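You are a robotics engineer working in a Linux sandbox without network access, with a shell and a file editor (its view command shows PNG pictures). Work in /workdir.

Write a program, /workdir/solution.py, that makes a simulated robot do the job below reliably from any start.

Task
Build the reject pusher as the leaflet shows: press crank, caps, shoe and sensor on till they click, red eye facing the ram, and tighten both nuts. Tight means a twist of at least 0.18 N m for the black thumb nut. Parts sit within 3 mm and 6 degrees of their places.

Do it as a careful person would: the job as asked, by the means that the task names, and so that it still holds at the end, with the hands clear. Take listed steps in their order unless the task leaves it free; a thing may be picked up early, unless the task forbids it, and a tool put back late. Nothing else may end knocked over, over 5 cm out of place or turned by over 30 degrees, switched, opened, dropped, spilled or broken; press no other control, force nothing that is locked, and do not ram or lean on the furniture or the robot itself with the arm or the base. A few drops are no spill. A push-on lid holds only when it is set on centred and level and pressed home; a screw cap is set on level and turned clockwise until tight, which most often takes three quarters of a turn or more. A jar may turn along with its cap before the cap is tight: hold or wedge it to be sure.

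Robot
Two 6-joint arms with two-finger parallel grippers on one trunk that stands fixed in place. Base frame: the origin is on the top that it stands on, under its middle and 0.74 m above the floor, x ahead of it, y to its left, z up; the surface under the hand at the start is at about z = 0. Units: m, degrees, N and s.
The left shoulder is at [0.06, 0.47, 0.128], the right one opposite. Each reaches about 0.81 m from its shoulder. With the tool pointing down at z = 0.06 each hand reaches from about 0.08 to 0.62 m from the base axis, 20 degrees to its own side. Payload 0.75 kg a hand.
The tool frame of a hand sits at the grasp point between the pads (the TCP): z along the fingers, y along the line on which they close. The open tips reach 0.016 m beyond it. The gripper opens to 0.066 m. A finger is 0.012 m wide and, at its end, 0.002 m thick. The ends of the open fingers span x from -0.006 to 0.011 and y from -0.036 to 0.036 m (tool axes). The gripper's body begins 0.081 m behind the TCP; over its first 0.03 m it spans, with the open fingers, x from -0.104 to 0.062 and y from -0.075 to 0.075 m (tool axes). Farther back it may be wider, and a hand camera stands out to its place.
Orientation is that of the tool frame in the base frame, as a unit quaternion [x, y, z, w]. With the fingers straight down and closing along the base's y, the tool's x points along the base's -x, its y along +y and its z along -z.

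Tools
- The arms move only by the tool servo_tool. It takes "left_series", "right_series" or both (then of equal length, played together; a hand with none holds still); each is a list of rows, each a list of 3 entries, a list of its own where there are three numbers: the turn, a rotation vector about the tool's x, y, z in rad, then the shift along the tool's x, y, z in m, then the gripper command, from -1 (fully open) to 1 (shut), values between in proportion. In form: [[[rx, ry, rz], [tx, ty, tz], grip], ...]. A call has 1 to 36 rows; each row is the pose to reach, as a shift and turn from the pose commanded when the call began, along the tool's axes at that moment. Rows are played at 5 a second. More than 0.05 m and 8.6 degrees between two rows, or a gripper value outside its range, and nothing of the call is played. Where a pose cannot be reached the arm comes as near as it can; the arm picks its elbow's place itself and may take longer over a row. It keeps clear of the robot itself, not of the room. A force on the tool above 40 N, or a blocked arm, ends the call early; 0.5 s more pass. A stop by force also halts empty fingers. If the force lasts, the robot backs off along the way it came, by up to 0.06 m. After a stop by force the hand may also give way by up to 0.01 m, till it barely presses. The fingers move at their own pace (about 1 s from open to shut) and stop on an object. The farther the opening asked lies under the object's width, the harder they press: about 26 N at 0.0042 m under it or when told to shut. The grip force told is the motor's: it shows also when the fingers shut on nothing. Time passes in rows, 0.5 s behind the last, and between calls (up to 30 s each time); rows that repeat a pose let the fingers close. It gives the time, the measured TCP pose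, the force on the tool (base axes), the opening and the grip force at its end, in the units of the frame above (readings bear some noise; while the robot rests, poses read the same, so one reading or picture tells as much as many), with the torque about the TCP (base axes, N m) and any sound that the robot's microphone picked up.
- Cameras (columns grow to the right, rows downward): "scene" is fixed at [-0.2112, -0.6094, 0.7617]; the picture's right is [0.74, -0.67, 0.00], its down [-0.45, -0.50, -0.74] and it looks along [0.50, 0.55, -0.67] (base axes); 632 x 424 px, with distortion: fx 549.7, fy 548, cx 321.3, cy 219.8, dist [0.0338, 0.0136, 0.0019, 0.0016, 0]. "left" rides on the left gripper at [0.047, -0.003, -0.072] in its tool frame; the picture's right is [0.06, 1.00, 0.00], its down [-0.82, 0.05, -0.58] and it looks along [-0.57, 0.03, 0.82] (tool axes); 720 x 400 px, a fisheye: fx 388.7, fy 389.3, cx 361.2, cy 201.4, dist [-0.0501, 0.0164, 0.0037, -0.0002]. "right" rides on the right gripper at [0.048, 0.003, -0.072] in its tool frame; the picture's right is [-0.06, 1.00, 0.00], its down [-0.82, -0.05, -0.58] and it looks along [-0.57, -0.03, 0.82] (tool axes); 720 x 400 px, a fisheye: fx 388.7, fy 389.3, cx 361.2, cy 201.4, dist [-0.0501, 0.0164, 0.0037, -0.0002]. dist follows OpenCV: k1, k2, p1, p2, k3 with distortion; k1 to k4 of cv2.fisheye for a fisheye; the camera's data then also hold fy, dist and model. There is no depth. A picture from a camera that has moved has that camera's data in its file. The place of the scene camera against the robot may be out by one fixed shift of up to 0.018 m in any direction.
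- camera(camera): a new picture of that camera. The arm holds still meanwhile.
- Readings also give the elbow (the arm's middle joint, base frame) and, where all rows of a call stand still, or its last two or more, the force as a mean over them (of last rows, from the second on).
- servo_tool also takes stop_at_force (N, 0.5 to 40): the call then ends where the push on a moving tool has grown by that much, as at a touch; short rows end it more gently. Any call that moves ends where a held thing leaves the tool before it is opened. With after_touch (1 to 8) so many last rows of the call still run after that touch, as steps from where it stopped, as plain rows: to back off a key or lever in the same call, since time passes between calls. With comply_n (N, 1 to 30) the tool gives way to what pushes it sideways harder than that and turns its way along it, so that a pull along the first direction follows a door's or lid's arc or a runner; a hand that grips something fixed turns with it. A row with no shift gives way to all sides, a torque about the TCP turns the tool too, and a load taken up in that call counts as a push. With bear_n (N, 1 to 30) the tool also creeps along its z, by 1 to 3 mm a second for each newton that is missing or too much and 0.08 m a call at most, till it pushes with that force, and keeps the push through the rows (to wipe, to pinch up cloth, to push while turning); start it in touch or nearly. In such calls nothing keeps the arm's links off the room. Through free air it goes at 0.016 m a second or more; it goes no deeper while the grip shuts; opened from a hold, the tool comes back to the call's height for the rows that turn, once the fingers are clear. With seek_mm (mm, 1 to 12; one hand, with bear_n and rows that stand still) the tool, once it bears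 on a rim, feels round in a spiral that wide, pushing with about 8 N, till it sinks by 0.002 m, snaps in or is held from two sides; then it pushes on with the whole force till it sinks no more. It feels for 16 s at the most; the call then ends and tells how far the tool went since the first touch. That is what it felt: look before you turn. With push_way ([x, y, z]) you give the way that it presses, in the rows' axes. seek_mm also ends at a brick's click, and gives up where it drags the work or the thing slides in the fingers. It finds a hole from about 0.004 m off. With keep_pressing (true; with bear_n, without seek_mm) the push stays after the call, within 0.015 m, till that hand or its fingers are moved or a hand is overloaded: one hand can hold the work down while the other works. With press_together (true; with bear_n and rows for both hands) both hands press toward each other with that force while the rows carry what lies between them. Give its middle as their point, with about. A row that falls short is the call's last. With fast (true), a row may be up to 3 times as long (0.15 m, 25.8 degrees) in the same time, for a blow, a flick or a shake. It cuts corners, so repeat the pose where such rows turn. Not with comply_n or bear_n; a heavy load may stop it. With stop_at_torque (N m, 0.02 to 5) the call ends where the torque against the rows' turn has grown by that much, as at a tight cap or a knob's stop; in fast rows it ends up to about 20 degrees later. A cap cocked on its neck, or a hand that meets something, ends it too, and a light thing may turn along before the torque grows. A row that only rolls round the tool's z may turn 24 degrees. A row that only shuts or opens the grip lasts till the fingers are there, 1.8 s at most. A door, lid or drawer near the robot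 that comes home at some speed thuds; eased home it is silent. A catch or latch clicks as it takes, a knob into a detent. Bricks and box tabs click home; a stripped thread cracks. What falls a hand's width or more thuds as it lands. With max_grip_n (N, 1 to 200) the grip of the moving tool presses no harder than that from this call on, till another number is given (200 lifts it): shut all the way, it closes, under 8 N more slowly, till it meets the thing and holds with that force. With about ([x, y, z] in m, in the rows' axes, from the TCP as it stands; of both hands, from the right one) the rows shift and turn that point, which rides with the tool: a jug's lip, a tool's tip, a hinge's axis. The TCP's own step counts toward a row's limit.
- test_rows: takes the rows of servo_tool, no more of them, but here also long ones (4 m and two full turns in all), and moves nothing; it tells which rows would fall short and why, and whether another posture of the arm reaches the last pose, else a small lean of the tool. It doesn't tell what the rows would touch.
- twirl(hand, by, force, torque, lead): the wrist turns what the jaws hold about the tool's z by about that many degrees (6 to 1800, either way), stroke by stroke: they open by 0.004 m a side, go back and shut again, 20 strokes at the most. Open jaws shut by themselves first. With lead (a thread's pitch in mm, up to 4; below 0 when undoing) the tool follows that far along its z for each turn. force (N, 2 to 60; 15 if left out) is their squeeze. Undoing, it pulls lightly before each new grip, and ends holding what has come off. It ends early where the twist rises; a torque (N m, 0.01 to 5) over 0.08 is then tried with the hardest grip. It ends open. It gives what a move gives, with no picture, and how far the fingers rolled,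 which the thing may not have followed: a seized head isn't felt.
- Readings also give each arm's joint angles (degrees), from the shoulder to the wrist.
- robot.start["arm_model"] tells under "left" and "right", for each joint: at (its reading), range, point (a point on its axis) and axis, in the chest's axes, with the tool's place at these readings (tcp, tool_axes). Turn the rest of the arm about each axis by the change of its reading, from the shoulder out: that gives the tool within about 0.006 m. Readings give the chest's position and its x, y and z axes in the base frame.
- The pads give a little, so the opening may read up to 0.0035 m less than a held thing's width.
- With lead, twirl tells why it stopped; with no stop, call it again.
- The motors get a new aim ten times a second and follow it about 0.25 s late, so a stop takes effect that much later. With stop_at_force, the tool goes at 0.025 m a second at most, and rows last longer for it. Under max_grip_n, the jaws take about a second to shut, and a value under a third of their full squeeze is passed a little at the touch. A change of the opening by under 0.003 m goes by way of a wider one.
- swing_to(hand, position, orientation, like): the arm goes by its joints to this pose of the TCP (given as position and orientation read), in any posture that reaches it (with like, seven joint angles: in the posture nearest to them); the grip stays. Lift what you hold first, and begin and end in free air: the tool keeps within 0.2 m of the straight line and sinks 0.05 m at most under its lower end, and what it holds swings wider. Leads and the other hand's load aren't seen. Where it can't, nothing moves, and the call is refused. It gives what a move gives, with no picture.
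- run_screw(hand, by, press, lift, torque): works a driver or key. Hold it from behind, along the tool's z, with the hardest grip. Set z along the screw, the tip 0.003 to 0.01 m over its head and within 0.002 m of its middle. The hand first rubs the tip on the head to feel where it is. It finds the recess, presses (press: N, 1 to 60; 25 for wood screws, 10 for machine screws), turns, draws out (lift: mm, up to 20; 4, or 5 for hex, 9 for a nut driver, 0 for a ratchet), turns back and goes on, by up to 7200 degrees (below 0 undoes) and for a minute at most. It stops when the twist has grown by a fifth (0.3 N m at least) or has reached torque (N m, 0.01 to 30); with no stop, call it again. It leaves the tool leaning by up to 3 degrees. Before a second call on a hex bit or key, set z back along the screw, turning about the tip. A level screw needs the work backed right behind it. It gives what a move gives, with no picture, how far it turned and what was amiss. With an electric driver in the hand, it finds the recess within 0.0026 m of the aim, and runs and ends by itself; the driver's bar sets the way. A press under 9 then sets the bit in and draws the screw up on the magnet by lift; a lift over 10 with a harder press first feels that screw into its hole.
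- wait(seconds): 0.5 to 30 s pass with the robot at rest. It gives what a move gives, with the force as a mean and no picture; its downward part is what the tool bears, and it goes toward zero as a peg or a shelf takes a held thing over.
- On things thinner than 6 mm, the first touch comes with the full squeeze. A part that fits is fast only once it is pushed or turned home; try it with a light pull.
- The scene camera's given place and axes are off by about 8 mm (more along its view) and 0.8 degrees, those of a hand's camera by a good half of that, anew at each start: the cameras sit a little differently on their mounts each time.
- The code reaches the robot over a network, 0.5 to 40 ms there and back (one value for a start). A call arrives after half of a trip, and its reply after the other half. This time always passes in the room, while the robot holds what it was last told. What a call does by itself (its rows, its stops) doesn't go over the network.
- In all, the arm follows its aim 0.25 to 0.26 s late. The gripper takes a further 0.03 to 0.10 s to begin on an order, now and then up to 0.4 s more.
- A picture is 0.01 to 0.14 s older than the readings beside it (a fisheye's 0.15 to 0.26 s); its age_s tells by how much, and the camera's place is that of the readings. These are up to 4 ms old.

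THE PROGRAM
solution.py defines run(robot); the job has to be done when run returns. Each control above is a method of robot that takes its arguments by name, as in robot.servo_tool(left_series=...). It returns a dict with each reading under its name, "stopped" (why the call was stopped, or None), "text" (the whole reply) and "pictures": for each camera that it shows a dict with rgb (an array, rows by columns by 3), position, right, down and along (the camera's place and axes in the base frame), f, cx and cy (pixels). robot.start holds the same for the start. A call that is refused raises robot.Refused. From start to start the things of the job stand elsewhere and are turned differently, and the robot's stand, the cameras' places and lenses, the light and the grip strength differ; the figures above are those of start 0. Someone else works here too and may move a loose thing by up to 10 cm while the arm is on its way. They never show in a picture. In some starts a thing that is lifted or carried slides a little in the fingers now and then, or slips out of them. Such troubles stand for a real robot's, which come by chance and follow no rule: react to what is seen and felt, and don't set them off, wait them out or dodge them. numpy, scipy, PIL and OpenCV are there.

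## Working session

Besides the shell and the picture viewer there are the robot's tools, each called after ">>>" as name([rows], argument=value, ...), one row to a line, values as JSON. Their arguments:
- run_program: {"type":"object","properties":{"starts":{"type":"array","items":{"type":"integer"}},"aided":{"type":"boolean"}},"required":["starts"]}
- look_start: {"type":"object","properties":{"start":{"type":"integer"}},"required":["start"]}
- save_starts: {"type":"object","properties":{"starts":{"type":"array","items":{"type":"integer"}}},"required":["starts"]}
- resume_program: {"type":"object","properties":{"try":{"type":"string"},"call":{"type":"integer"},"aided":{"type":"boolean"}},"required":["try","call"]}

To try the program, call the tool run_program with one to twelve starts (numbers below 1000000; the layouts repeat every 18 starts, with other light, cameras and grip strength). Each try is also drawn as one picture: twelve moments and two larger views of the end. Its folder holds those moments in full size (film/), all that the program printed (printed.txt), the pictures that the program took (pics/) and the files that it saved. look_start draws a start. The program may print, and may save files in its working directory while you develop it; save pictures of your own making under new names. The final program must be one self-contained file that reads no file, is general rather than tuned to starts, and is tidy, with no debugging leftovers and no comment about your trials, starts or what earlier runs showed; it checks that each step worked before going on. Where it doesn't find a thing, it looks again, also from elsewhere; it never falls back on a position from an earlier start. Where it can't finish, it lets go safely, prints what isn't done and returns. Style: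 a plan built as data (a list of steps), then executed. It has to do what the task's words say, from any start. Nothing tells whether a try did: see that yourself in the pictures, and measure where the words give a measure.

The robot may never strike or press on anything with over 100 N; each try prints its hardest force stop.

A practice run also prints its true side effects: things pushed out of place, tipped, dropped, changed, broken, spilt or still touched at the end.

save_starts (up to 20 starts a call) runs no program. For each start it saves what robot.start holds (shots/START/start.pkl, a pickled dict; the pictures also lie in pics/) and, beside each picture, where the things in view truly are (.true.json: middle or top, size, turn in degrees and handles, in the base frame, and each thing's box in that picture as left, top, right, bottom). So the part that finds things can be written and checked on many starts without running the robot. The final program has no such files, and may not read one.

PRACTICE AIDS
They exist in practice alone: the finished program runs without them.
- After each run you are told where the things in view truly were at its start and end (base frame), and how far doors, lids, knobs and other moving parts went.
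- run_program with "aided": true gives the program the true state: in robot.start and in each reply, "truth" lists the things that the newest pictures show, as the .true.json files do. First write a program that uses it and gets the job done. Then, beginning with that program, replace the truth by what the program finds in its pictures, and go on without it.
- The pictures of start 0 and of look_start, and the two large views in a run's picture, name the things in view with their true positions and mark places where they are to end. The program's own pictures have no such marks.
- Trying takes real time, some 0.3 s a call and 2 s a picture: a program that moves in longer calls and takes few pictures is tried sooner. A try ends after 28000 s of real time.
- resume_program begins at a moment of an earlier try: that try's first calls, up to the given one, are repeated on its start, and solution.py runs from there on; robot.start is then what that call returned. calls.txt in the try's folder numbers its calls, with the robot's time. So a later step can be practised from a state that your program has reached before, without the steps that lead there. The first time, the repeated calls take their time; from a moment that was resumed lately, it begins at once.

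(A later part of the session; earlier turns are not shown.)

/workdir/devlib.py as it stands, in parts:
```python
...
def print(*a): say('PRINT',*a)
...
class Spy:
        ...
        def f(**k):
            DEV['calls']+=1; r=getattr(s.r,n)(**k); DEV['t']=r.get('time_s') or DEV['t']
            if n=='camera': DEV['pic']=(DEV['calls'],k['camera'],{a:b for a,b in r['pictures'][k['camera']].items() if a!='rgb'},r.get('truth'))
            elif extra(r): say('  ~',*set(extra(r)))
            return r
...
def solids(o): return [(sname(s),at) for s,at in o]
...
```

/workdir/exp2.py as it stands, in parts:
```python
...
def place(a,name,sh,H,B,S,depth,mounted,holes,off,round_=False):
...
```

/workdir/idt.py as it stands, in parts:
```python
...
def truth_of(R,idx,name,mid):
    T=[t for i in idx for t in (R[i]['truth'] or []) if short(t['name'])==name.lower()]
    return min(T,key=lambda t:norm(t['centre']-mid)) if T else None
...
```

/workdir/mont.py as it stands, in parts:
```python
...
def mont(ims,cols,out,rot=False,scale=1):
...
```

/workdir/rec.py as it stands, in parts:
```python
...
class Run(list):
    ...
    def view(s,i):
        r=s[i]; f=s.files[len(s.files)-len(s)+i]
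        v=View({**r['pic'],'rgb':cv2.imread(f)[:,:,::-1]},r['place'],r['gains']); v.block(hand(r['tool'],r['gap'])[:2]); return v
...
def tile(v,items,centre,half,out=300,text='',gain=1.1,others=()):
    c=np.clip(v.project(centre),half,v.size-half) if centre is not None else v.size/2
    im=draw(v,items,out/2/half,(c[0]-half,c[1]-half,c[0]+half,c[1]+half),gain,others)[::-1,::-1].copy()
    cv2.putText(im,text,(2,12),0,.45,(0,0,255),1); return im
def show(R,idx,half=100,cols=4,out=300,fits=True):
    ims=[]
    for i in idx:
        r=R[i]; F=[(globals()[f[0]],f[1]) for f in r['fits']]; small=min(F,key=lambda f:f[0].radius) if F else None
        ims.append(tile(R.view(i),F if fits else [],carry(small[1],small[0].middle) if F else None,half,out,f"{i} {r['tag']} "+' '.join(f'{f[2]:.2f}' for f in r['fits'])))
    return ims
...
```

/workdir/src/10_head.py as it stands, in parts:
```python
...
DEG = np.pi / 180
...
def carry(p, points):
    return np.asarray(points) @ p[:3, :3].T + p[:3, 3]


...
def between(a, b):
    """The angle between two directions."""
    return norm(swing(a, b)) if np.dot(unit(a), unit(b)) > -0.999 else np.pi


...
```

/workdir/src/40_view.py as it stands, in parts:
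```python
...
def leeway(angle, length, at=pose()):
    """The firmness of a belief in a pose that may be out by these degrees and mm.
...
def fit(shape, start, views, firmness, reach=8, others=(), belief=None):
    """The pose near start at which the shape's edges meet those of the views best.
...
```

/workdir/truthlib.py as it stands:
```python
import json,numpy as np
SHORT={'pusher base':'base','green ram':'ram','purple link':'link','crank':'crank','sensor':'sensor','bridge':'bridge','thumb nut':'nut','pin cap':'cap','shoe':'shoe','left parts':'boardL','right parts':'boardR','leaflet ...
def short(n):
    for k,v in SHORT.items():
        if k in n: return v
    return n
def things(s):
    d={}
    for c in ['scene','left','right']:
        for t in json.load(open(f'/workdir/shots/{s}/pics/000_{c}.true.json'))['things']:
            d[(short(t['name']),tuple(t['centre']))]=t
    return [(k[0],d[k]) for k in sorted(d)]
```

```bash
cd /workdir && cat > lg.sh <<'EOF'
#!/bin/bash
# lg.sh run from to [grep -v pattern]
awk -F'[][|]' -v a=$2 -v b=$3 '$2>=a && $2<=b' /workdir/runs/$1/log.txt | grep -vE "${4:-@@@}" | sed -E 's/ +/ /g; s/\|[0-9]+s//; s/\[ /[/g; s/; the commanded pose is now the measured one//' | cut -c1-170
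EOF
chmod +x lg.sh; ./lg.sh 020_start6 330 396 refit; ./lg.sh 020_start16 400 640 'refit|lower'; ./lg.sh 020_start5 280 520 'refit|lower'
```

```text
[338|p94] held [0. -0. 0. 1.7 -0. 1.5] gap 0.0238 32.9
[348|p96] lower from [-0.1 0.2 12. ]
[350|p96] lowered; left [-0.1 -0.8 8.6] F [-4.4, -7.7, 6.8]
[351|p96] push 3 z 87.6 [1.4, 0.9, 8.5]
[353|p96] roll 158 False [341.7 -25.5 87. ] [-4.6, -9.1, 4.3] 0.1 0.0235
[358|p96] roll 158 False [341.6 -25.3 78.6] [3.6, 8.9, -1.0] 0.06 0.0235
[363|p96] roll 158 False [341.3 -25.3 75.3] [-1.7, -3.9, 2.3] 0.05 0.0235
[370|p96] roll 159 False [341.7 -24.9 76.2] [-8.8, -15.4, 0.4] 0.11 0.0235
[374|p96] roll 158 False [342. -24.5 75.6] [2.3, 5.2, 5.1] 0.08 0.0235
[379|p96] roll 158 False [340.8 -25.7 76.9] [2.9, 4.9, -0.9] 0.1 0.0235
[384|p96] roll 158 False [342.1 -23.7 76.7] [-1.4, -0.1, 1.4] -0.01 0.0235
[388|p96] ~ stopped in row 6 (right hand): the torque grew by the amount asked
[388|p96] roll -61 True [348. -31. 75.6] [2.2, 1.6, 0.1] -0.09 0.0207
[395|p96] PRINT first nut: it fell off its stud
[401|p91] push 3 z 85.0 [-0.1, -9.4, 13.7]
[403|p91] roll 49 False [138. 52.9 84.8] [2.7, -5.3, 7.1] 0.08 0.0235
[408|p91] roll 49 False [137. 51.4 78.3] [-1.7, 8.4, 1.9] 0.1 0.0241
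[412|p91] roll 49 False [137.4 51.6 77.8] [-3.1, 15.9, 1.6] 0.02 0.0251
[417|p91] roll 50 False [137.3 52. 79.2] [2.8, -11.0, -0.5] 0.07 0.025
[422|p91] roll 49 False [137.1 51.6 76.8] [-2.4, 6.3, 1.1] 0.05 0.0236
[426|p91] roll 49 False [137.4 51.8 76.9] [-2.3, 8.3, 3.2] 0.1 0.0242
[432|p91] roll 49 False [136.8 51.7 78.2] [2.6, -19.0, -1.5] 0.04 0.0254
[438|p91] roll 49 False [138.2 52.3 77. ] [-4.1, 17.8, 0.4] 0.1 0.0236
[444|p91] roll 49 False [137.4 51.6 77.4] [-0.8, 12.1, 1.7] 0.05 0.0244
[452|p91] roll 49 False [137.1 51.6 78.8] [-0.6, -2.2, -3.9] 0.04 0.0254
[457|p91] ~ stopped in row 11 (left hand): the torque grew by the amount asked
[457|p91] roll 48 True [138.2 51.7 76.1] [0.0, 2.4, -0.2] 0.02 0.0248
[465|p91] roll -161 False [137.9 53. 81. ] [0.5, 2.3, 4.4] 0.23 0.0248
[466|p91] roll -156 False [138.1 53.1 80.9] [1.9, 0.3, 6.0] 0.24 0.0246
[467|p91] roll -151 False [138.5 53.2 80.9] [1.9, 1.0, 5.3] 0.14 0.0242
[468|p91] roll -146 False [138.8 53.4 80.7] [3.1, -0.6, 6.5] 0.05 0.0235
[469|p91] roll -142 False [139. 53.5 80.6] [0.7, 0.6, 6.0] 0.27 0.0232
[470|p91] roll -137 False [139.2 53.4 80.6] [1.3, 0.5, 5.6] 0.34 0.0232
[471|p91] roll -132 False [139.5 53.1 80.6] [1.3, -0.5, 4.5] 0.43 0.0232
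[476|p92] SEAT first nut 0.1 score 0.60 [-0. 0.1 0. 0.1 0. 0.1] clicked False
[476|p92] STEP second nut cpu 83 rss 220 04:48:57
[484|p95] identify NUT 0.84 marks 0.50 tilt 0 yaw -158 [244.9 -461.8 7.7] foot 0.1 3
[484|p95] pick right w26 open46 lean15 cost0.0 q [3.6 -4.1 140.9 -1. 58.1 -2.8] -> [300. 80. 0.] [71. 51.2 49.8 -13.1 71. -120.5]
[494|p98] held [0. -0.2 0. 0.5 -0. 0.5] gap 0.0239 30.3
[511|p102] identify NUT 0.88 marks 0.50 tilt 0 yaw -94 [299.7 80.3 8.2] foot 0.6 3
[511|p102] pick left w26 open46 lean0 cost0.0 q [-58.4 28.1 90.4 0. 61.5 -9. ] -> seat [-72.4 23.2 86.6 0.1 70.7 44.4]
[524|p105] held [-0. -0.1 -0. 0.2 0. -0.8] gap 0.0249 29.6
[552|p108] push 3 z 85.6 [1.5, -0.3, 10.1]
[554|p108] roll 154 False [198. 38. 84.2] [2.4, -5.7, 8.6] 0.07 0.0254
[559|p108] ~ stopped in row 13 (left hand): the torque grew by the amount asked
[559|p108] roll 94 True [197.3 37.7 75.3] [1.3, -0.5, -1.1] -0.11 0.0239
[565|p108] roll -161 False [197.5 38.6 78.2] [3.9, -13.0, -0.8] 0.03 0.0245
[566|p108] roll -156 False [197.7 38.7 78.2] [4.4, -14.9, 0.0] 0.05 0.0245
[567|p108] roll -151 False [197.7 38.7 78.2] [6.0, -17.7, -1.0] 0.13 0.0245
[568|p108] roll -146 False [197.8 38.7 78.2] [4.7, -16.9, 0.1] 0.06 0.0244
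[569|p108] roll -141 False [197.8 38.8 78.2] [5.1, -12.4, -1.9] 0.06 0.0244
[570|p108] roll -136 False [197.6 39. 78.2] [3.9, -8.7, -1.4] 0.07 0.0244
[571|p108] roll -131 False [197.5 39.1 78.2] [4.6, -15.6, -0.1] 0.13 0.0244
[572|p108] roll -126 False [197.3 40.1 77.9] [0.6, -3.3, -5.2] 0.01 0.0244
[573|p108] roll -121 False [197.3 40.2 77.9] [1.8, -7.5, -1.6] 0.12 0.0244
[574|p108] roll -117 False [197.3 40.3 77.9] [3.3, -11.6, -0.2] 0.11 0.0244
[575|p108] roll -112 False [197.3 40.3 77.8] [3.8, -13.0, -0.6] 0.09 0.0244
[576|p108] roll -106 False [197.2 40.3 77.8] [3.9, -13.0, 1.1] 0.14 0.0244
[582|p108] roll 153 False [197.9 38.3 78.5] [0.5, -2.5, -1.9] 0.01 0.0246
[589|p108] roll 153 False [197.2 39.2 76.5] [-2.0, 9.4, 1.8] 0.1 0.0236
[594|p108] roll 153 False [197.9 39.3 78.3] [2.4, -10.6, -1.3] 0.04 0.0236
[600|p108] roll 153 False [198. 40.2 79.4] [2.4, -11.9, -0.1] 0.03 0.0236
[607|p108] ~ stopped in row 6 (left hand): the torque grew by the amount asked
[607|p108] roll -66 True [193.9 38.1 77. ] [-1.6, 6.1, -2.9] -0.04 0.0174
[615|p108] roll -160 False [203.8 42.6 77.6] [9.8, -16.4, 1.0] 0.02 0.0231
[616|p108] roll -156 False [203.6 42.6 77.6] [8.0, -10.5, -0.5] 0.01 0.0231
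[617|p108] roll -151 False [203.2 42.7 77.8] [7.6, -7.9, -1.4] 0.02 0.0231
[618|p108] roll -146 False [202.7 43.3 77.6] [5.9, -6.5, -0.8] 0.03 0.0231
[619|p108] roll -140 False [202.4 43.5 77.5] [6.0, -7.5, -2.8] -0.02 0.0231
[620|p108] roll -135 False [200.6 44.5 77.9] [6.4, -12.4, 0.3] 0.05 0.0231
[621|p108] roll -131 False [200.6 44.6 77.9] [5.0, -5.0, -0.1] 0.05 0.0231
[622|p108] roll -125 False [200.5 44.6 77.9] [1.7, 2.4, -2.4] 0.01 0.0231
[623|p108] roll -121 False [200.5 44.6 77.9] [2.6, 0.2, -2.0] 0.03 0.0231
[624|p108] roll -115 False [200.4 44.7 77.9] [4.9, -7.5, -1.2] 0.05 0.0231
[625|p108] roll -110 False [200.4 44.7 77.9] [5.4, -4.7, -0.9] 0.05 0.0231
[626|p108] roll -105 False [200.4 44.7 77.9] [3.8, 1.0, -0.7] -0.01 0.0231
[632|p108] ~ stopped in row 7 (left hand): the torque grew by the amount asked
[632|p108] roll -39 True [193.2 40.6 77.5] [1.4, -2.9, 1.0] -0.03 0.0
[639|p108] PRINT second nut: it fell off its stud
[283|p75] held [0. 0. 0. 0.3 -0. -0.1] gap 0.0248 32.0
[327|p79] push 3 z 85.3 [-5.7, -9.8, 6.9]
[329|p79] roll 159 False [319.2 -23.9 84.6] [4.1, 8.2, 13.4] 0.09 0.0255
[335|p79] roll 159 False [319.5 -23.5 76.6] [-6.1, -10.2, -0.3] 0.04 0.0252
[340|p79] roll 159 False [319. -23.3 79.1] [8.0, 14.8, -0.4] 0.06 0.0245
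[345|p79] roll 159 False [319.1 -23.4 76.5] [0.8, 4.2, 7.2] 0.02 0.0234
[353|p79] roll 159 False [319.1 -24.8 74.9] [-10.9, -17.0, 0.0] 0.1 0.0234
[359|p79] roll 159 False [319.6 -23.2 76.1] [-3.1, -7.1, -0.9] 0.08 0.0234
[363|p79] roll 159 False [319.3 -22.9 75. ] [-9.3, -16.0, 0.5] 0.12 0.0234
[368|p79] ~ stopped in row 3 (right hand): the torque grew by the amount asked
[368|p79] roll -116 True [318.2 -24.3 78.6] [-1.2, -1.0, -0.1] -0.05 0.0241
[372|p79] roll -157 False [318.6 -24.6 78.3] [-4.9, -11.4, 0.7] 0.34 0.0234
[373|p79] roll -152 False [318.6 -24.6 78.3] [-4.7, -10.0, 0.1] 0.41 0.0234
[374|p79] roll -148 False [318.6 -24.6 78.3] [-1.4, -4.6, 0.7] 0.49 0.0234
[379|p80] SEAT first nut -0.5 score 0.79 [0. -0.1 -0. -0.1 -0.1 -0.5] clicked False
[379|p80] STEP second nut cpu 70 rss 220 04:47:00
[386|p83] identify NUT 0.92 marks 0.50 tilt 0 yaw -104 [52.5 -203.4 7.4] foot -0.2 3
[386|p83] pick right w26 open46 lean0 cost0.0 q [91.6 -1.5 135.7 0. 45.8 -14.6] -> seat [65.6 27.6 79.1 -0. 73.1 -2.7]
[402|p86] held [0. -0. -0. 0.2 -0. 0.3] gap 0.0248 32.5
[425|p88] push 3 z 86.3 [-1.5, -2.2, 9.9]
[427|p88] roll 159 False [258. -33.2 85.5] [1.5, 5.0, 10.0] -0.01 0.0252
[432|p88] roll 159 False [257.7 -33.3 78.7] [7.0, 14.4, -0.5] 0.02 0.0255
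[437|p88] roll 159 False [258.1 -33.5 77.4] [-2.4, -5.1, 4.1] 0.06 0.0252
[442|p88] roll 159 False [257.6 -33.3 77.6] [4.9, 10.4, -2.0] 0.05 0.0245
[447|p88] roll 159 False [257.8 -33.2 77.1] [-3.6, -4.2, 5.9] 0.05 0.0234
[452|p88] roll 159 False [257.1 -34.8 78.2] [1.2, -0.3, -4.1] 0.07 0.0238
[458|p88] roll 159 False [257.3 -32.1 76.5] [0.8, 4.6, 8.7] 0.03 0.0234
[463|p88] ~ stopped in row 6 (right hand): the torque grew by the amount asked
[463|p88] roll -56 True [256.5 -33.6 79.1] [0.0, -0.8, -0.5] -0.12 0.0238
[470|p88] roll -156 False [256.8 -34. 77.4] [-3.4, -5.6, -0.7] 0.1 0.0238
[471|p88] roll -151 False [257. -34.1 77.5] [-3.0, -5.4, -1.1] 0.13 0.0234
[472|p88] roll -146 False [257.1 -34. 77.6] [-5.6, -11.7, -3.2] 0.27 0.0231
[473|p88] roll -142 False [257.2 -34. 77.6] [-3.7, -7.2, -1.0] 0.3 0.0231
[474|p88] roll -137 False [257.1 -34. 77.7] [-3.9, -7.3, -1.2] 0.32 0.0231
[475|p88] roll -132 False [257.2 -34. 77.7] [-3.7, -7.4, -1.3] 0.42 0.0231
[480|p89] SEAT second nut -0.3 score 0.81 [0.1 -0. 0. -0.1 -0.1 -0.3] clicked False
[480|p89] STEP link cpu 75 rss 220 04:50:05
[489|p92] identify LINK 0.78 marks 0.50 tilt 1 yaw 87 [307.1 274.4 18.1] foot 13.8 3
[489|p92] pick left w18 open38 lean0 cost0.8 q [-38.5 4.9 124. -0.7 51.4 55. ] -> seat [-61.2 25.2 85.5 -0.1 69.4 33.8]
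[501|p95] held [-0. 0.1 0.1 -0.5 0. -1.2] gap 0.0168 32.3
[503|p96] sight CRANK 0.91 n39 [0. 0. -0. 0.2 0. 0. ]
[503|p96] sight RAM 0.75 n135 [0. 0. -0. 0.5 0. 0. ]
[512|p97] sight CRANK 0.91 n39 [0. 0. -0. -0. 0. -0.]
[512|p97] sight RAM 0.63 n125 [-0. 0. 0. -0. -0.3 -0. ]
```

```bash
cd /workdir && grep -h SEAT runs/020*/log.txt | sed -E 's/ +/ /g; s/\[ /[/g; s/\|[0-9]+s//; s/clicked //; s/SEAT //' | sort -k2,3 -s | grep -E "link|cap|shoe|bridge|ram"; python - <<'EOF'
from rec import *
ims=[]
for run,idx in (('020_start1',[107,108,120,131]),('020_start9',[39,112,113,114]),('020_start6',[126,127,128,139])):
    ims+=show(Run(run),idx,190)
mont(ims,4,'v/a.png')
EOF
```

```text
[264|p69] bridge -0.2 score 0.81 [0.1 -0.3 0.1 -0.6 0. -0.2] False
[359|p83] bridge -0.4 score 0.84 [-0. 0.3 -0.1 0.5 -0. -0.4] False
[320|p88] bridge 0.3 score 0.86 [0.1 -0.2 0.2 -0.3 0. 0.3] False
[278|p74] bridge 0.7 score 0.78 [0. 0.2 -0. 0.4 0. 0.7] False
[246|p69] bridge 1.0 score 0.80 [-0.1 -0.2 0. -0.3 0.1 1. ] False
[573|p122] crank cap 0.4 score 0.66 [-0.1 0.1 -0. 0.1 -0.2 0.4] True
[535|p98] link 0.7 score 0.68 [-0.2 0.1 -0. 0.2 0.4 0.7] False
[490|p114] link 1.3 score 0.69 [-0.4 0. 0.2 -0.5 -0.3 1.2] False
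[491|p108] link 2.6 score 0.70 [0.2 0. 0. -0.4 -0.1 2.6] False
[560|p114] link 2.6 score 0.65 [-0. 0. 0.1 1.7 0.4 2.6] False
[285|p71] ram -0.7 score 0.73 [0.3 0. 0.1 0. -0.2 -0.7] False
[220|p59] ram 0.2 score 0.77 [0.2 -0.1 -0.3 -0. -0.2 0.2] False
[222|p64] ram 0.3 score 0.58 [-0.4 0.2 0.2 -0.1 0.3 0.3] False
[273|p78] ram 0.8 score 0.64 [-0.3 -0. -0.2 0. 0.3 0.8] False
[202|p60] ram 1.6 score 0.56 [-0.3 -0. -0.2 -0. 0.2 1.6] False
[639|p131] ram cap -2.7 score 0.68 [0.1 0. 0. -0.9 -0.2 -2.7] True
[650|p114] ram cap -2.3 score 0.89 [0.1 -0. -0. 0.3 -0.2 -2.3] True
[579|p130] ram cap -5.0 score 0.71 [-0.1 0.1 0. -1.7 -0.1 -5. ] True
[766|p154] shoe 0.7 score 0.75 [-0.3 -0.5 0.1 2.3 0.9 0.6] True
[699|p123] shoe 1.1 score 0.87 [-0.5 -0.1 -0. 0.4 0.1 1.1] True
[624|p139] shoe 1.5 score 0.90 [0.1 0.1 -0.2 0.3 0.6 1.5] True
```

View /workdir/v/a.png

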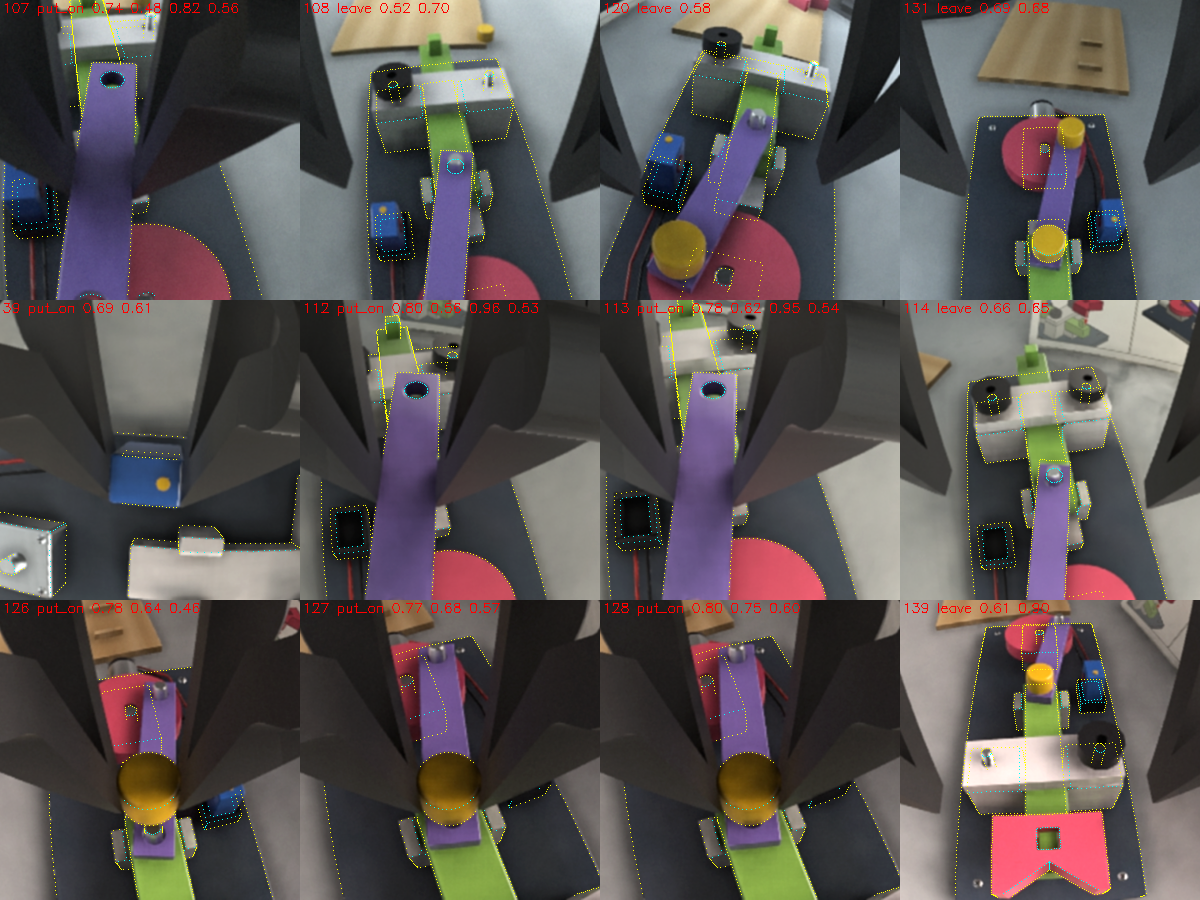

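```bash
cd /workdir && cat > t.py <<'EOF'
from idt import *
B={}
for d in sorted(glob.glob('runs/020*')):
    R=Run(d[5:])
    for i,r in enumerate(R):
        if 'ident' in r:
            n,foot,idx,others,yaw=r['ident']; at=r['fits'][0][1]; sh=globals()[n]; mid=carry(at,sh.middle); t=truth_of(R,idx,n,mid); out=[]
            for k in idx:
                v=R.view(k); f=fit(sh,at,[v],leeway(.05,20),6,solids(others)); e=v.place[:3,3]
                out.append((norm(carry(f.at,sh.middle)-e)/norm(mid-e)-1)*100)
            B.setdefault(n,[]).append(f"{d[14:]}:{np.mean(out):.1f}% z{(mid-t['centre'])[2]*1000:.0f} s{r['fits'][0][2]:.2f} t{between(at[:3,2],Z)/DEG:.0f}/{t['tilt']}")
for n,v in B.items(): print(n,' | '.join(v))
EOF
python t.py; grep -hE "held|STEP" runs/020*/log.txt | awk '/STEP/{n=$3 $4} /held/{$1="";$2=""; print n,$0}' | sed -E 's/cpu//; s/ +/ /g; s/\[ /[/; s/first|second|crankc|ramc//' | sort -s -k1,1 | awk '{k=$1; $1="";$2="";$3="";$4="";$NF=""; a[k]=a[k] " |" $0} END{for(k in a) print k,a[k]}' | sed -E 's/ +/ /g; s/gap 0.0//g'
```

```text
SENSOR 1:-0.3% z-0 s0.78 t0/0 | 15:-0.1% z1 s1.00 t0/0 | 16:0.8% z1 s0.92 t0/0 | 5:-0.2% z1 s1.01 t0/0 | 6:1.1% z0 s0.80 t90/90 | 6:-0.1% z1 s0.84 t90/90 | 6:0.6% z1 s0.79 t0/0 | 9:0.1% z1 s0.74 t0/0
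CRANK 1:-0.2% z-0 s0.69 t0/0 | 15:-0.1% z2 s0.88 t1/0 | 16:0.2% z0 s0.83 t0/0 | 16:0.1% z1 s0.80 t0/0 | 5:-0.6% z1 s0.83 t0/0 | 6:0.0% z1 s0.96 t0/0 | 9:-0.2% z2 s0.91 t0/0
RAM 1:-0.3% z0 s0.80 t5/5 | 15:-0.2% z1 s0.78 t77/77 | 16:0.7% z-0 s0.70 t0/0 | 5:0.1% z-0 s0.75 t6/6 | 6:-0.5% z1 s0.84 t7/7 | 9:-0.3% z1 s0.64 t5/4
BRIDGE 1:-0.0% z1 s0.90 t0/0 | 16:-0.0% z1 s1.04 t26/26 | 5:-0.0% z1 s1.10 t0/0 | 6:-0.2% z0 s1.14 t0/0 | 9:0.0% z1 s0.73 t8/8
NUT 1:0.2% z0 s0.77 t0/0 | 1:1.1% z1 s0.86 t90/90 | 1:1.8% z1 s0.75 t90/90 | 16:-0.3% z-1 s0.85 t0/0 | 16:0.9% z-0 s0.84 t0/0 | 16:0.4% z0 s0.88 t0/0 | 5:-0.1% z-2 s0.91 t0/0 | 5:0.0% z-1 s0.92 t0/0 | 6:0.3% z-1 s0.84 t0/0 | 6:0.3% z-1 s0.81 t0/0 | 9:0.4% z0 s0.82 t0/0 | 9:0.7% z-1 s0.80 t0/0 | 9:0.6% z1 s0.85 t0/0 | 9:0.7% z-1 s0.80 t0/0
LINK 1:0.0% z1 s0.72 t0/0 | 16:-0.1% z1 s0.85 t0/0 | 5:-0.5% z-1 s0.78 t1/0 | 6:-0.0% z1 s0.82 t0/0 | 9:-0.3% z1 s0.80 t0/0
CAP 1:2.2% z-1 s0.75 t2/0 | 1:2.9% z0 s0.75 t0/0 | 16:2.7% z0 s0.82 t1/0 | 16:2.6% z0 s0.84 t0/0 | 5:1.4% z-1 s0.63 t88/86 | 5:2.8% z0 s0.86 t2/0 | 6:1.7% z-1 s0.68 t0/0 | 6:1.9% z-1 s0.72 t0/0 | 9:2.0% z1 s0.78 t98/98 | 9:2.1% z1 s0.76 t98/98 | 9:2.4% z-1 s0.68 t89/88 | 9:2.2% z-1 s0.71 t89/88 | 9:1.5% z-1 s0.64 t90/88
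SHOE 1:-0.0% z1 s0.80 t0/0 | 16:0.1% z2 s0.85 t13/13 | 5:-0.2% z0 s0.82 t0/0 | 6:0.0% z1 s0.78 t0/0 | 9:-0.1% z1 s0.86 t9/8
ap | 0. -0. -0. ] 165 | 0.8 -0.6 -1.1] 171 | 0.5 -0.4 -1.4] 167 | -0.1 -0.3 -1.1] 169 | -3. 0.2 6.9] 164 | 1.2 -0.1 -0.3] 164 | -0.3 0. -0.2] 167 | -1.5 -0.1 0.8] 17 | -0.6 -0.1 -0.5] 168 | -0.4 -0.1 0.8] 168 | -0.8 -0.1 -1.2] 166 
nut | 0.7 -0. -1.9] 249 | 0.4 -0. -0.2] 237 | -1.2 0.2 -0.9] 231 | 0.5 -0. 0.5] 239 | 0.2 0. -0.8] 249 | 0.3 -0. -0.1] 248 | 0.2 -0. 0.3] 248 | 1.7 -0. 1.5] 238 | 0.6 -0. -0.3] 248 | -0.2 -0. -0.4] 248 | -0.1 0.2 0.3] 232 | -0.1 -0.1 -0.5] 251 | 0.9 0.1 -0.2] 251 
shoe | -0.1 -0.1 -0.8] 514 | 0.3 -0. 0. ] 514 | -0.6 -0. -0.4] 513 | -0.9 -0.1 -1.2] 513 
link | 0.3 0. -0.1] 168 | -0.6 0. -0.8] 169 | -0.5 0. -1.2] 168 | -1.1 0.1 -0.4] 167 | -0.3 0.1 0.3] 17 
sensor | 1.3 0.2 -2.5] 129 | -0.2 0.1 -0.3] 189 | -0.3 -0.2 0.4] 129 | 0.8 0. 0.8] 129 | 0.1 0.1 -1.8] 129 | -1. -0.1 -0.2] 129 | -1.3 -0.1 1.5] 129 | -2.7 0.2 2.3] 191 
ram | -1.1 0.1 1.7] 231 | -0.9 -0.4 -0.2] 066 | -0.4 0. -0.3] 231 | -0.8 0.1 0.6] 231 | 0. 0. -1. ] 231 | -0.3 0. -0.1] 232 
crank | -0. 0.1 0.1] 567 | -0.6 0.1 -0.1] 592 | -0.2 0.1 -0.2] 569 | 0.4 -0.7 -0.8] 57 | -0.6 0.1 0.6] 567 | -0.1 0. 0.3] 588 | -0.1 0.1 -0. ] 57 
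bridge | -0.1 0.1 -1.7] 288 | 1.2 -0.2 0.3] 289 | 0.5 -0.1 0.1] 287 | 0.3 -0.2 0.3] 289 | -0.7 -0.1 -0.1] 29 
```

```bash
cd /workdir && ./lg.sh 020_start1 385 441 'refit|lower'; ./lg.sh 020_start9 560 712 'refit|lower|held'; ./lg.sh 020_start9 70 105; ./lg.sh 020_start15 145 180 refit; ./lg.sh 020_start1 640 665; cat > t.py <<'EOF'
from idt import *
VV=[];P=[];ims=[]
for d in sorted(glob.glob('runs/020*')):
    R=Run(d[5:])
    for i,r in enumerate(R):
        if 'ident' in r and (r['ident'][0]=='CAP' or r['fits'][0][1][2,2]<.7):
            for k in r['ident'][2][::2]: sh=globals()[r['ident'][0]]; ims.append(tile(R.view(k),[(sh,r['fits'][0][1])],carry(r['fits'][0][1],sh.middle),int(min(200,sh.radius*4000)),150,f'{d[14:]} {k}'))
mont(ims,8,'v/a.png')
EOF
python t.py
```

```text
[386|p87] SEAT first nut -0.4 score 0.66 [0. -0. 0.1 0. -0.1 -0.4] clicked False
[386|p87] STEP second nut cpu 76 rss 220 04:48:08
[393|p90] identify NUT 0.86 marks 0.89 tilt 90 yaw 7 [322.4 -413.5 13.1] foot 0.1 3
[393|p90] pick right w26 open46 lean90 cost0.0 q [12.2 1.9 130.6 0.6 53.6 -83.8] -> [407.6 -400. 13. ] [11.6 10.8 117.8 0. 51.5 11.6]
[410|p93] held [-0. 0.3 0. 0.4 -0. -0.2] gap 0.0237 33.1
[423|p97] identify NUT 0.75 marks 0.77 tilt 90 yaw 169 [403.1 -388.5 12.8] foot -0.2 3
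[423|p97] pick right w26 open46 lean53 cost0.0 q [30.7 3.8 142.3 -79.5 29.8 -83.3] -> [420. -380. 0.] [-3.4 40.1 86.7 32.3 96.7 -147.6]
[441|p99] PRINT second nut: the fingers did not get round the part
[560|p114] SEAT link 2.6 score 0.65 [-0. 0. 0.1 1.7 0.4 2.6] clicked False
[560|p114] PRINT link: it does not sit in its place
[565|p114] STEP crank cap cpu 92 rss 220 04:53:04
[573|p117] identify CAP 0.78 marks 0.89 tilt 98 yaw -158 [259.9 -347.6 10.4] foot 0.7 3
[573|p117] PRINT crank cap: no hand can get at it
[578|p117] STEP ram cap cpu 123 rss 220 04:54:08
[585|p120] identify CAP 0.76 marks 0.89 tilt 98 yaw -50 [259.8 -347.9 10.3] foot 0.5 3
[585|p120] pick right w18 open38 lean90 cost0.0 q [20.3 -3.8 139.6 17.1 50.2 -65.1] -> [100. 86.5 9. ] [85.9 47.6 55. -0. 77.4 -4.1]
[619|p127] identify CAP 0.68 marks 0.87 tilt 89 yaw 129 [95.6 78.5 8.1] foot -1.1 3
[619|p127] pick right w18 open38 lean90 cost0.0 q [86.8 48.5 53.6 -1.2 79.2 -2.5] -> [100. 86.5 9. ] [85.9 47.6 55. -0. 77.4 -4.1]
[651|p134] identify CAP 0.71 marks 0.87 tilt 89 yaw 34 [98.8 78.9 8.3] foot -0.9 3
[651|p134] pick right w18 open38 lean90 cost0.0 q [85.2 49. 52.6 2.1 80.1 -4.7] -> [100. 86.5 9. ] [85.9 47.6 55. -0. 77.4 -4.1]
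[692|p141] identify CAP 0.64 marks 0.87 tilt 90 yaw 88 [99.4 78.9 8.3] foot -0.7 3
[692|p141] pick right w18 open38 lean90 cost0.0 q [85.9 47.4 55.6 -0. 77. -1.1] -> [100. 86.5 9. ] [85.9 47.6 55. -0. 77.4 -4.1]
[712|p145] PRINT ram cap: it could not be set upright within reach
[70|p31] cal [1.2 -0.2 -0.4 -2.6 -0.9 0.9] [0.2 -0. -0.2 -0.7 -2. -3.3] [33.8 243.5 33. ]
[70|p31] stock SENSOR[184 393 23] CRANK[442 300 15] RAM[140 301 24] BRIDGE[179 -340 12] NUT[231 -416 4] NUT[445 -305 8] LINK[311 266 19] CAP[307 -390 3] CAP[259 -348 10] 
[70|p31] STEP sensor cpu 47 rss 220 04:37:31
[76|p34] identify SENSOR 0.74 marks 0.94 tilt 0 yaw -113 [184.3 390.6 25.2] foot 9.3 3
[76|p34] pick left w20 open40 lean30 cost0.2 q [-28.4 -2.1 138.5 -2.9 73.5 -4. ] -> seat [-75.5 8.8 121.4 24.9 23.1 140.1]
[78|p35] refit SENSOR 0.71 n132 [-8.9 -3. -1.2 1.3 -5.3 -2.1]
[84|p36] refit SENSOR 0.45 n132 [-2.9 -1.3 -1. 0.9 -3. 2.6]
[89|p37] refit SENSOR 0.72 n34 [0.5 -0.5 -1. -0.1 1.8 -3.1]
[89|p37] held [-0. -0.3 1.2 -2.7 0.2 2.3] gap 0.0191 23.8
[92|p38] refit SENSOR 0.75 n34 [0. -0. 0. -0. -0.1 -0.1]
[92|p38] refit BASE 0.70 n600 [-0.1 -0.2 0.2 0.1 -1.1 0.6]
[97|p39] refit SENSOR 0.69 n34 [0. -0. 0. -0. -0. -0.]
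[97|p39] refit BASE 0.61 n478 [-0. -0. 0. 0.2 0.2 0. ]
[99|p39] lower from [0.2 0.1 12.2]
[102|p39] lowered; left [0.2 -0.5 5.4] F [0.6, -1.5, 8.7]
[103|p39] push 12 z 55.6 [1.3, -2.3, 15.2]
[104|p39] push 18 z 55.5 [2.7, -9.9, 22.3]
[105|p39] push 24 z 55.0 [2.0, -12.3, 26.8]
[105|p39] PRINT sensor: it did not click
[146|p50] lower from [0.3 -0.3 14.2]
[152|p50] ~ heard: snap
[153|p50] lowered; left [0.1 -0. 2.7] F [0.3, -2.2, 13.6]
[158|p51] SEAT crank 1.3 score 0.76 [-0.1 -0.1 0. -0.1 0.1 1.3] clicked True
[158|p51] STEP ram cpu 46 rss 220 04:41:38
[164|p54] identify RAM 0.78 marks 0.85 tilt 77 yaw -1 [166.6 137.4 16.9] foot 1.1 3
[164|p54] pick right w8 open28 lean45 cost1.0 q [84.3 35.6 81.7 4.7 30.4 -7.7] -> [80. -140. 0.] [111.2 22.1 111.7 -26.4 84.8 -27. ]
[174|p57] held [-0.3 -0. 0.5 -0.9 -0.4 -0.2] gap 0.0066 25.1
[174|p57] PRINT ram: the right arm has no free way
[177|p57] CRASH Traceback (most recent call last):
[177|p57] END cpu 52
[644|p131] STEP shoe cpu 103 rss 220 04:54:02
[651|p134] identify SHOE 0.80 marks 0.50 tilt 0 yaw 134 [192.7 -366.3 18.6] foot 8.6 3
[651|p134] pick right w52 open66 lean30 cost0.0 q [5.6 -6.7 147.2 26.2 62. 34.1] -> seat [69.9 33.1 77.8 -11.4 96.8 -21.2]
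[653|p135] refit SHOE 0.84 n227 [-0. 0. -0.1 0.7 0. 0.1]
[662|p136] refit SHOE 0.77 n227 [0. 0. 0. -0.1 -0. 0. ]
[663|p136] ~ right hand out of reach, approached as far as the arm can: row 2 (row 2: the arm would meet the robot's body; short by 0.015 m and 0.0 degrees)
[663|p136] PRINT shoe: the right arm fell short
```

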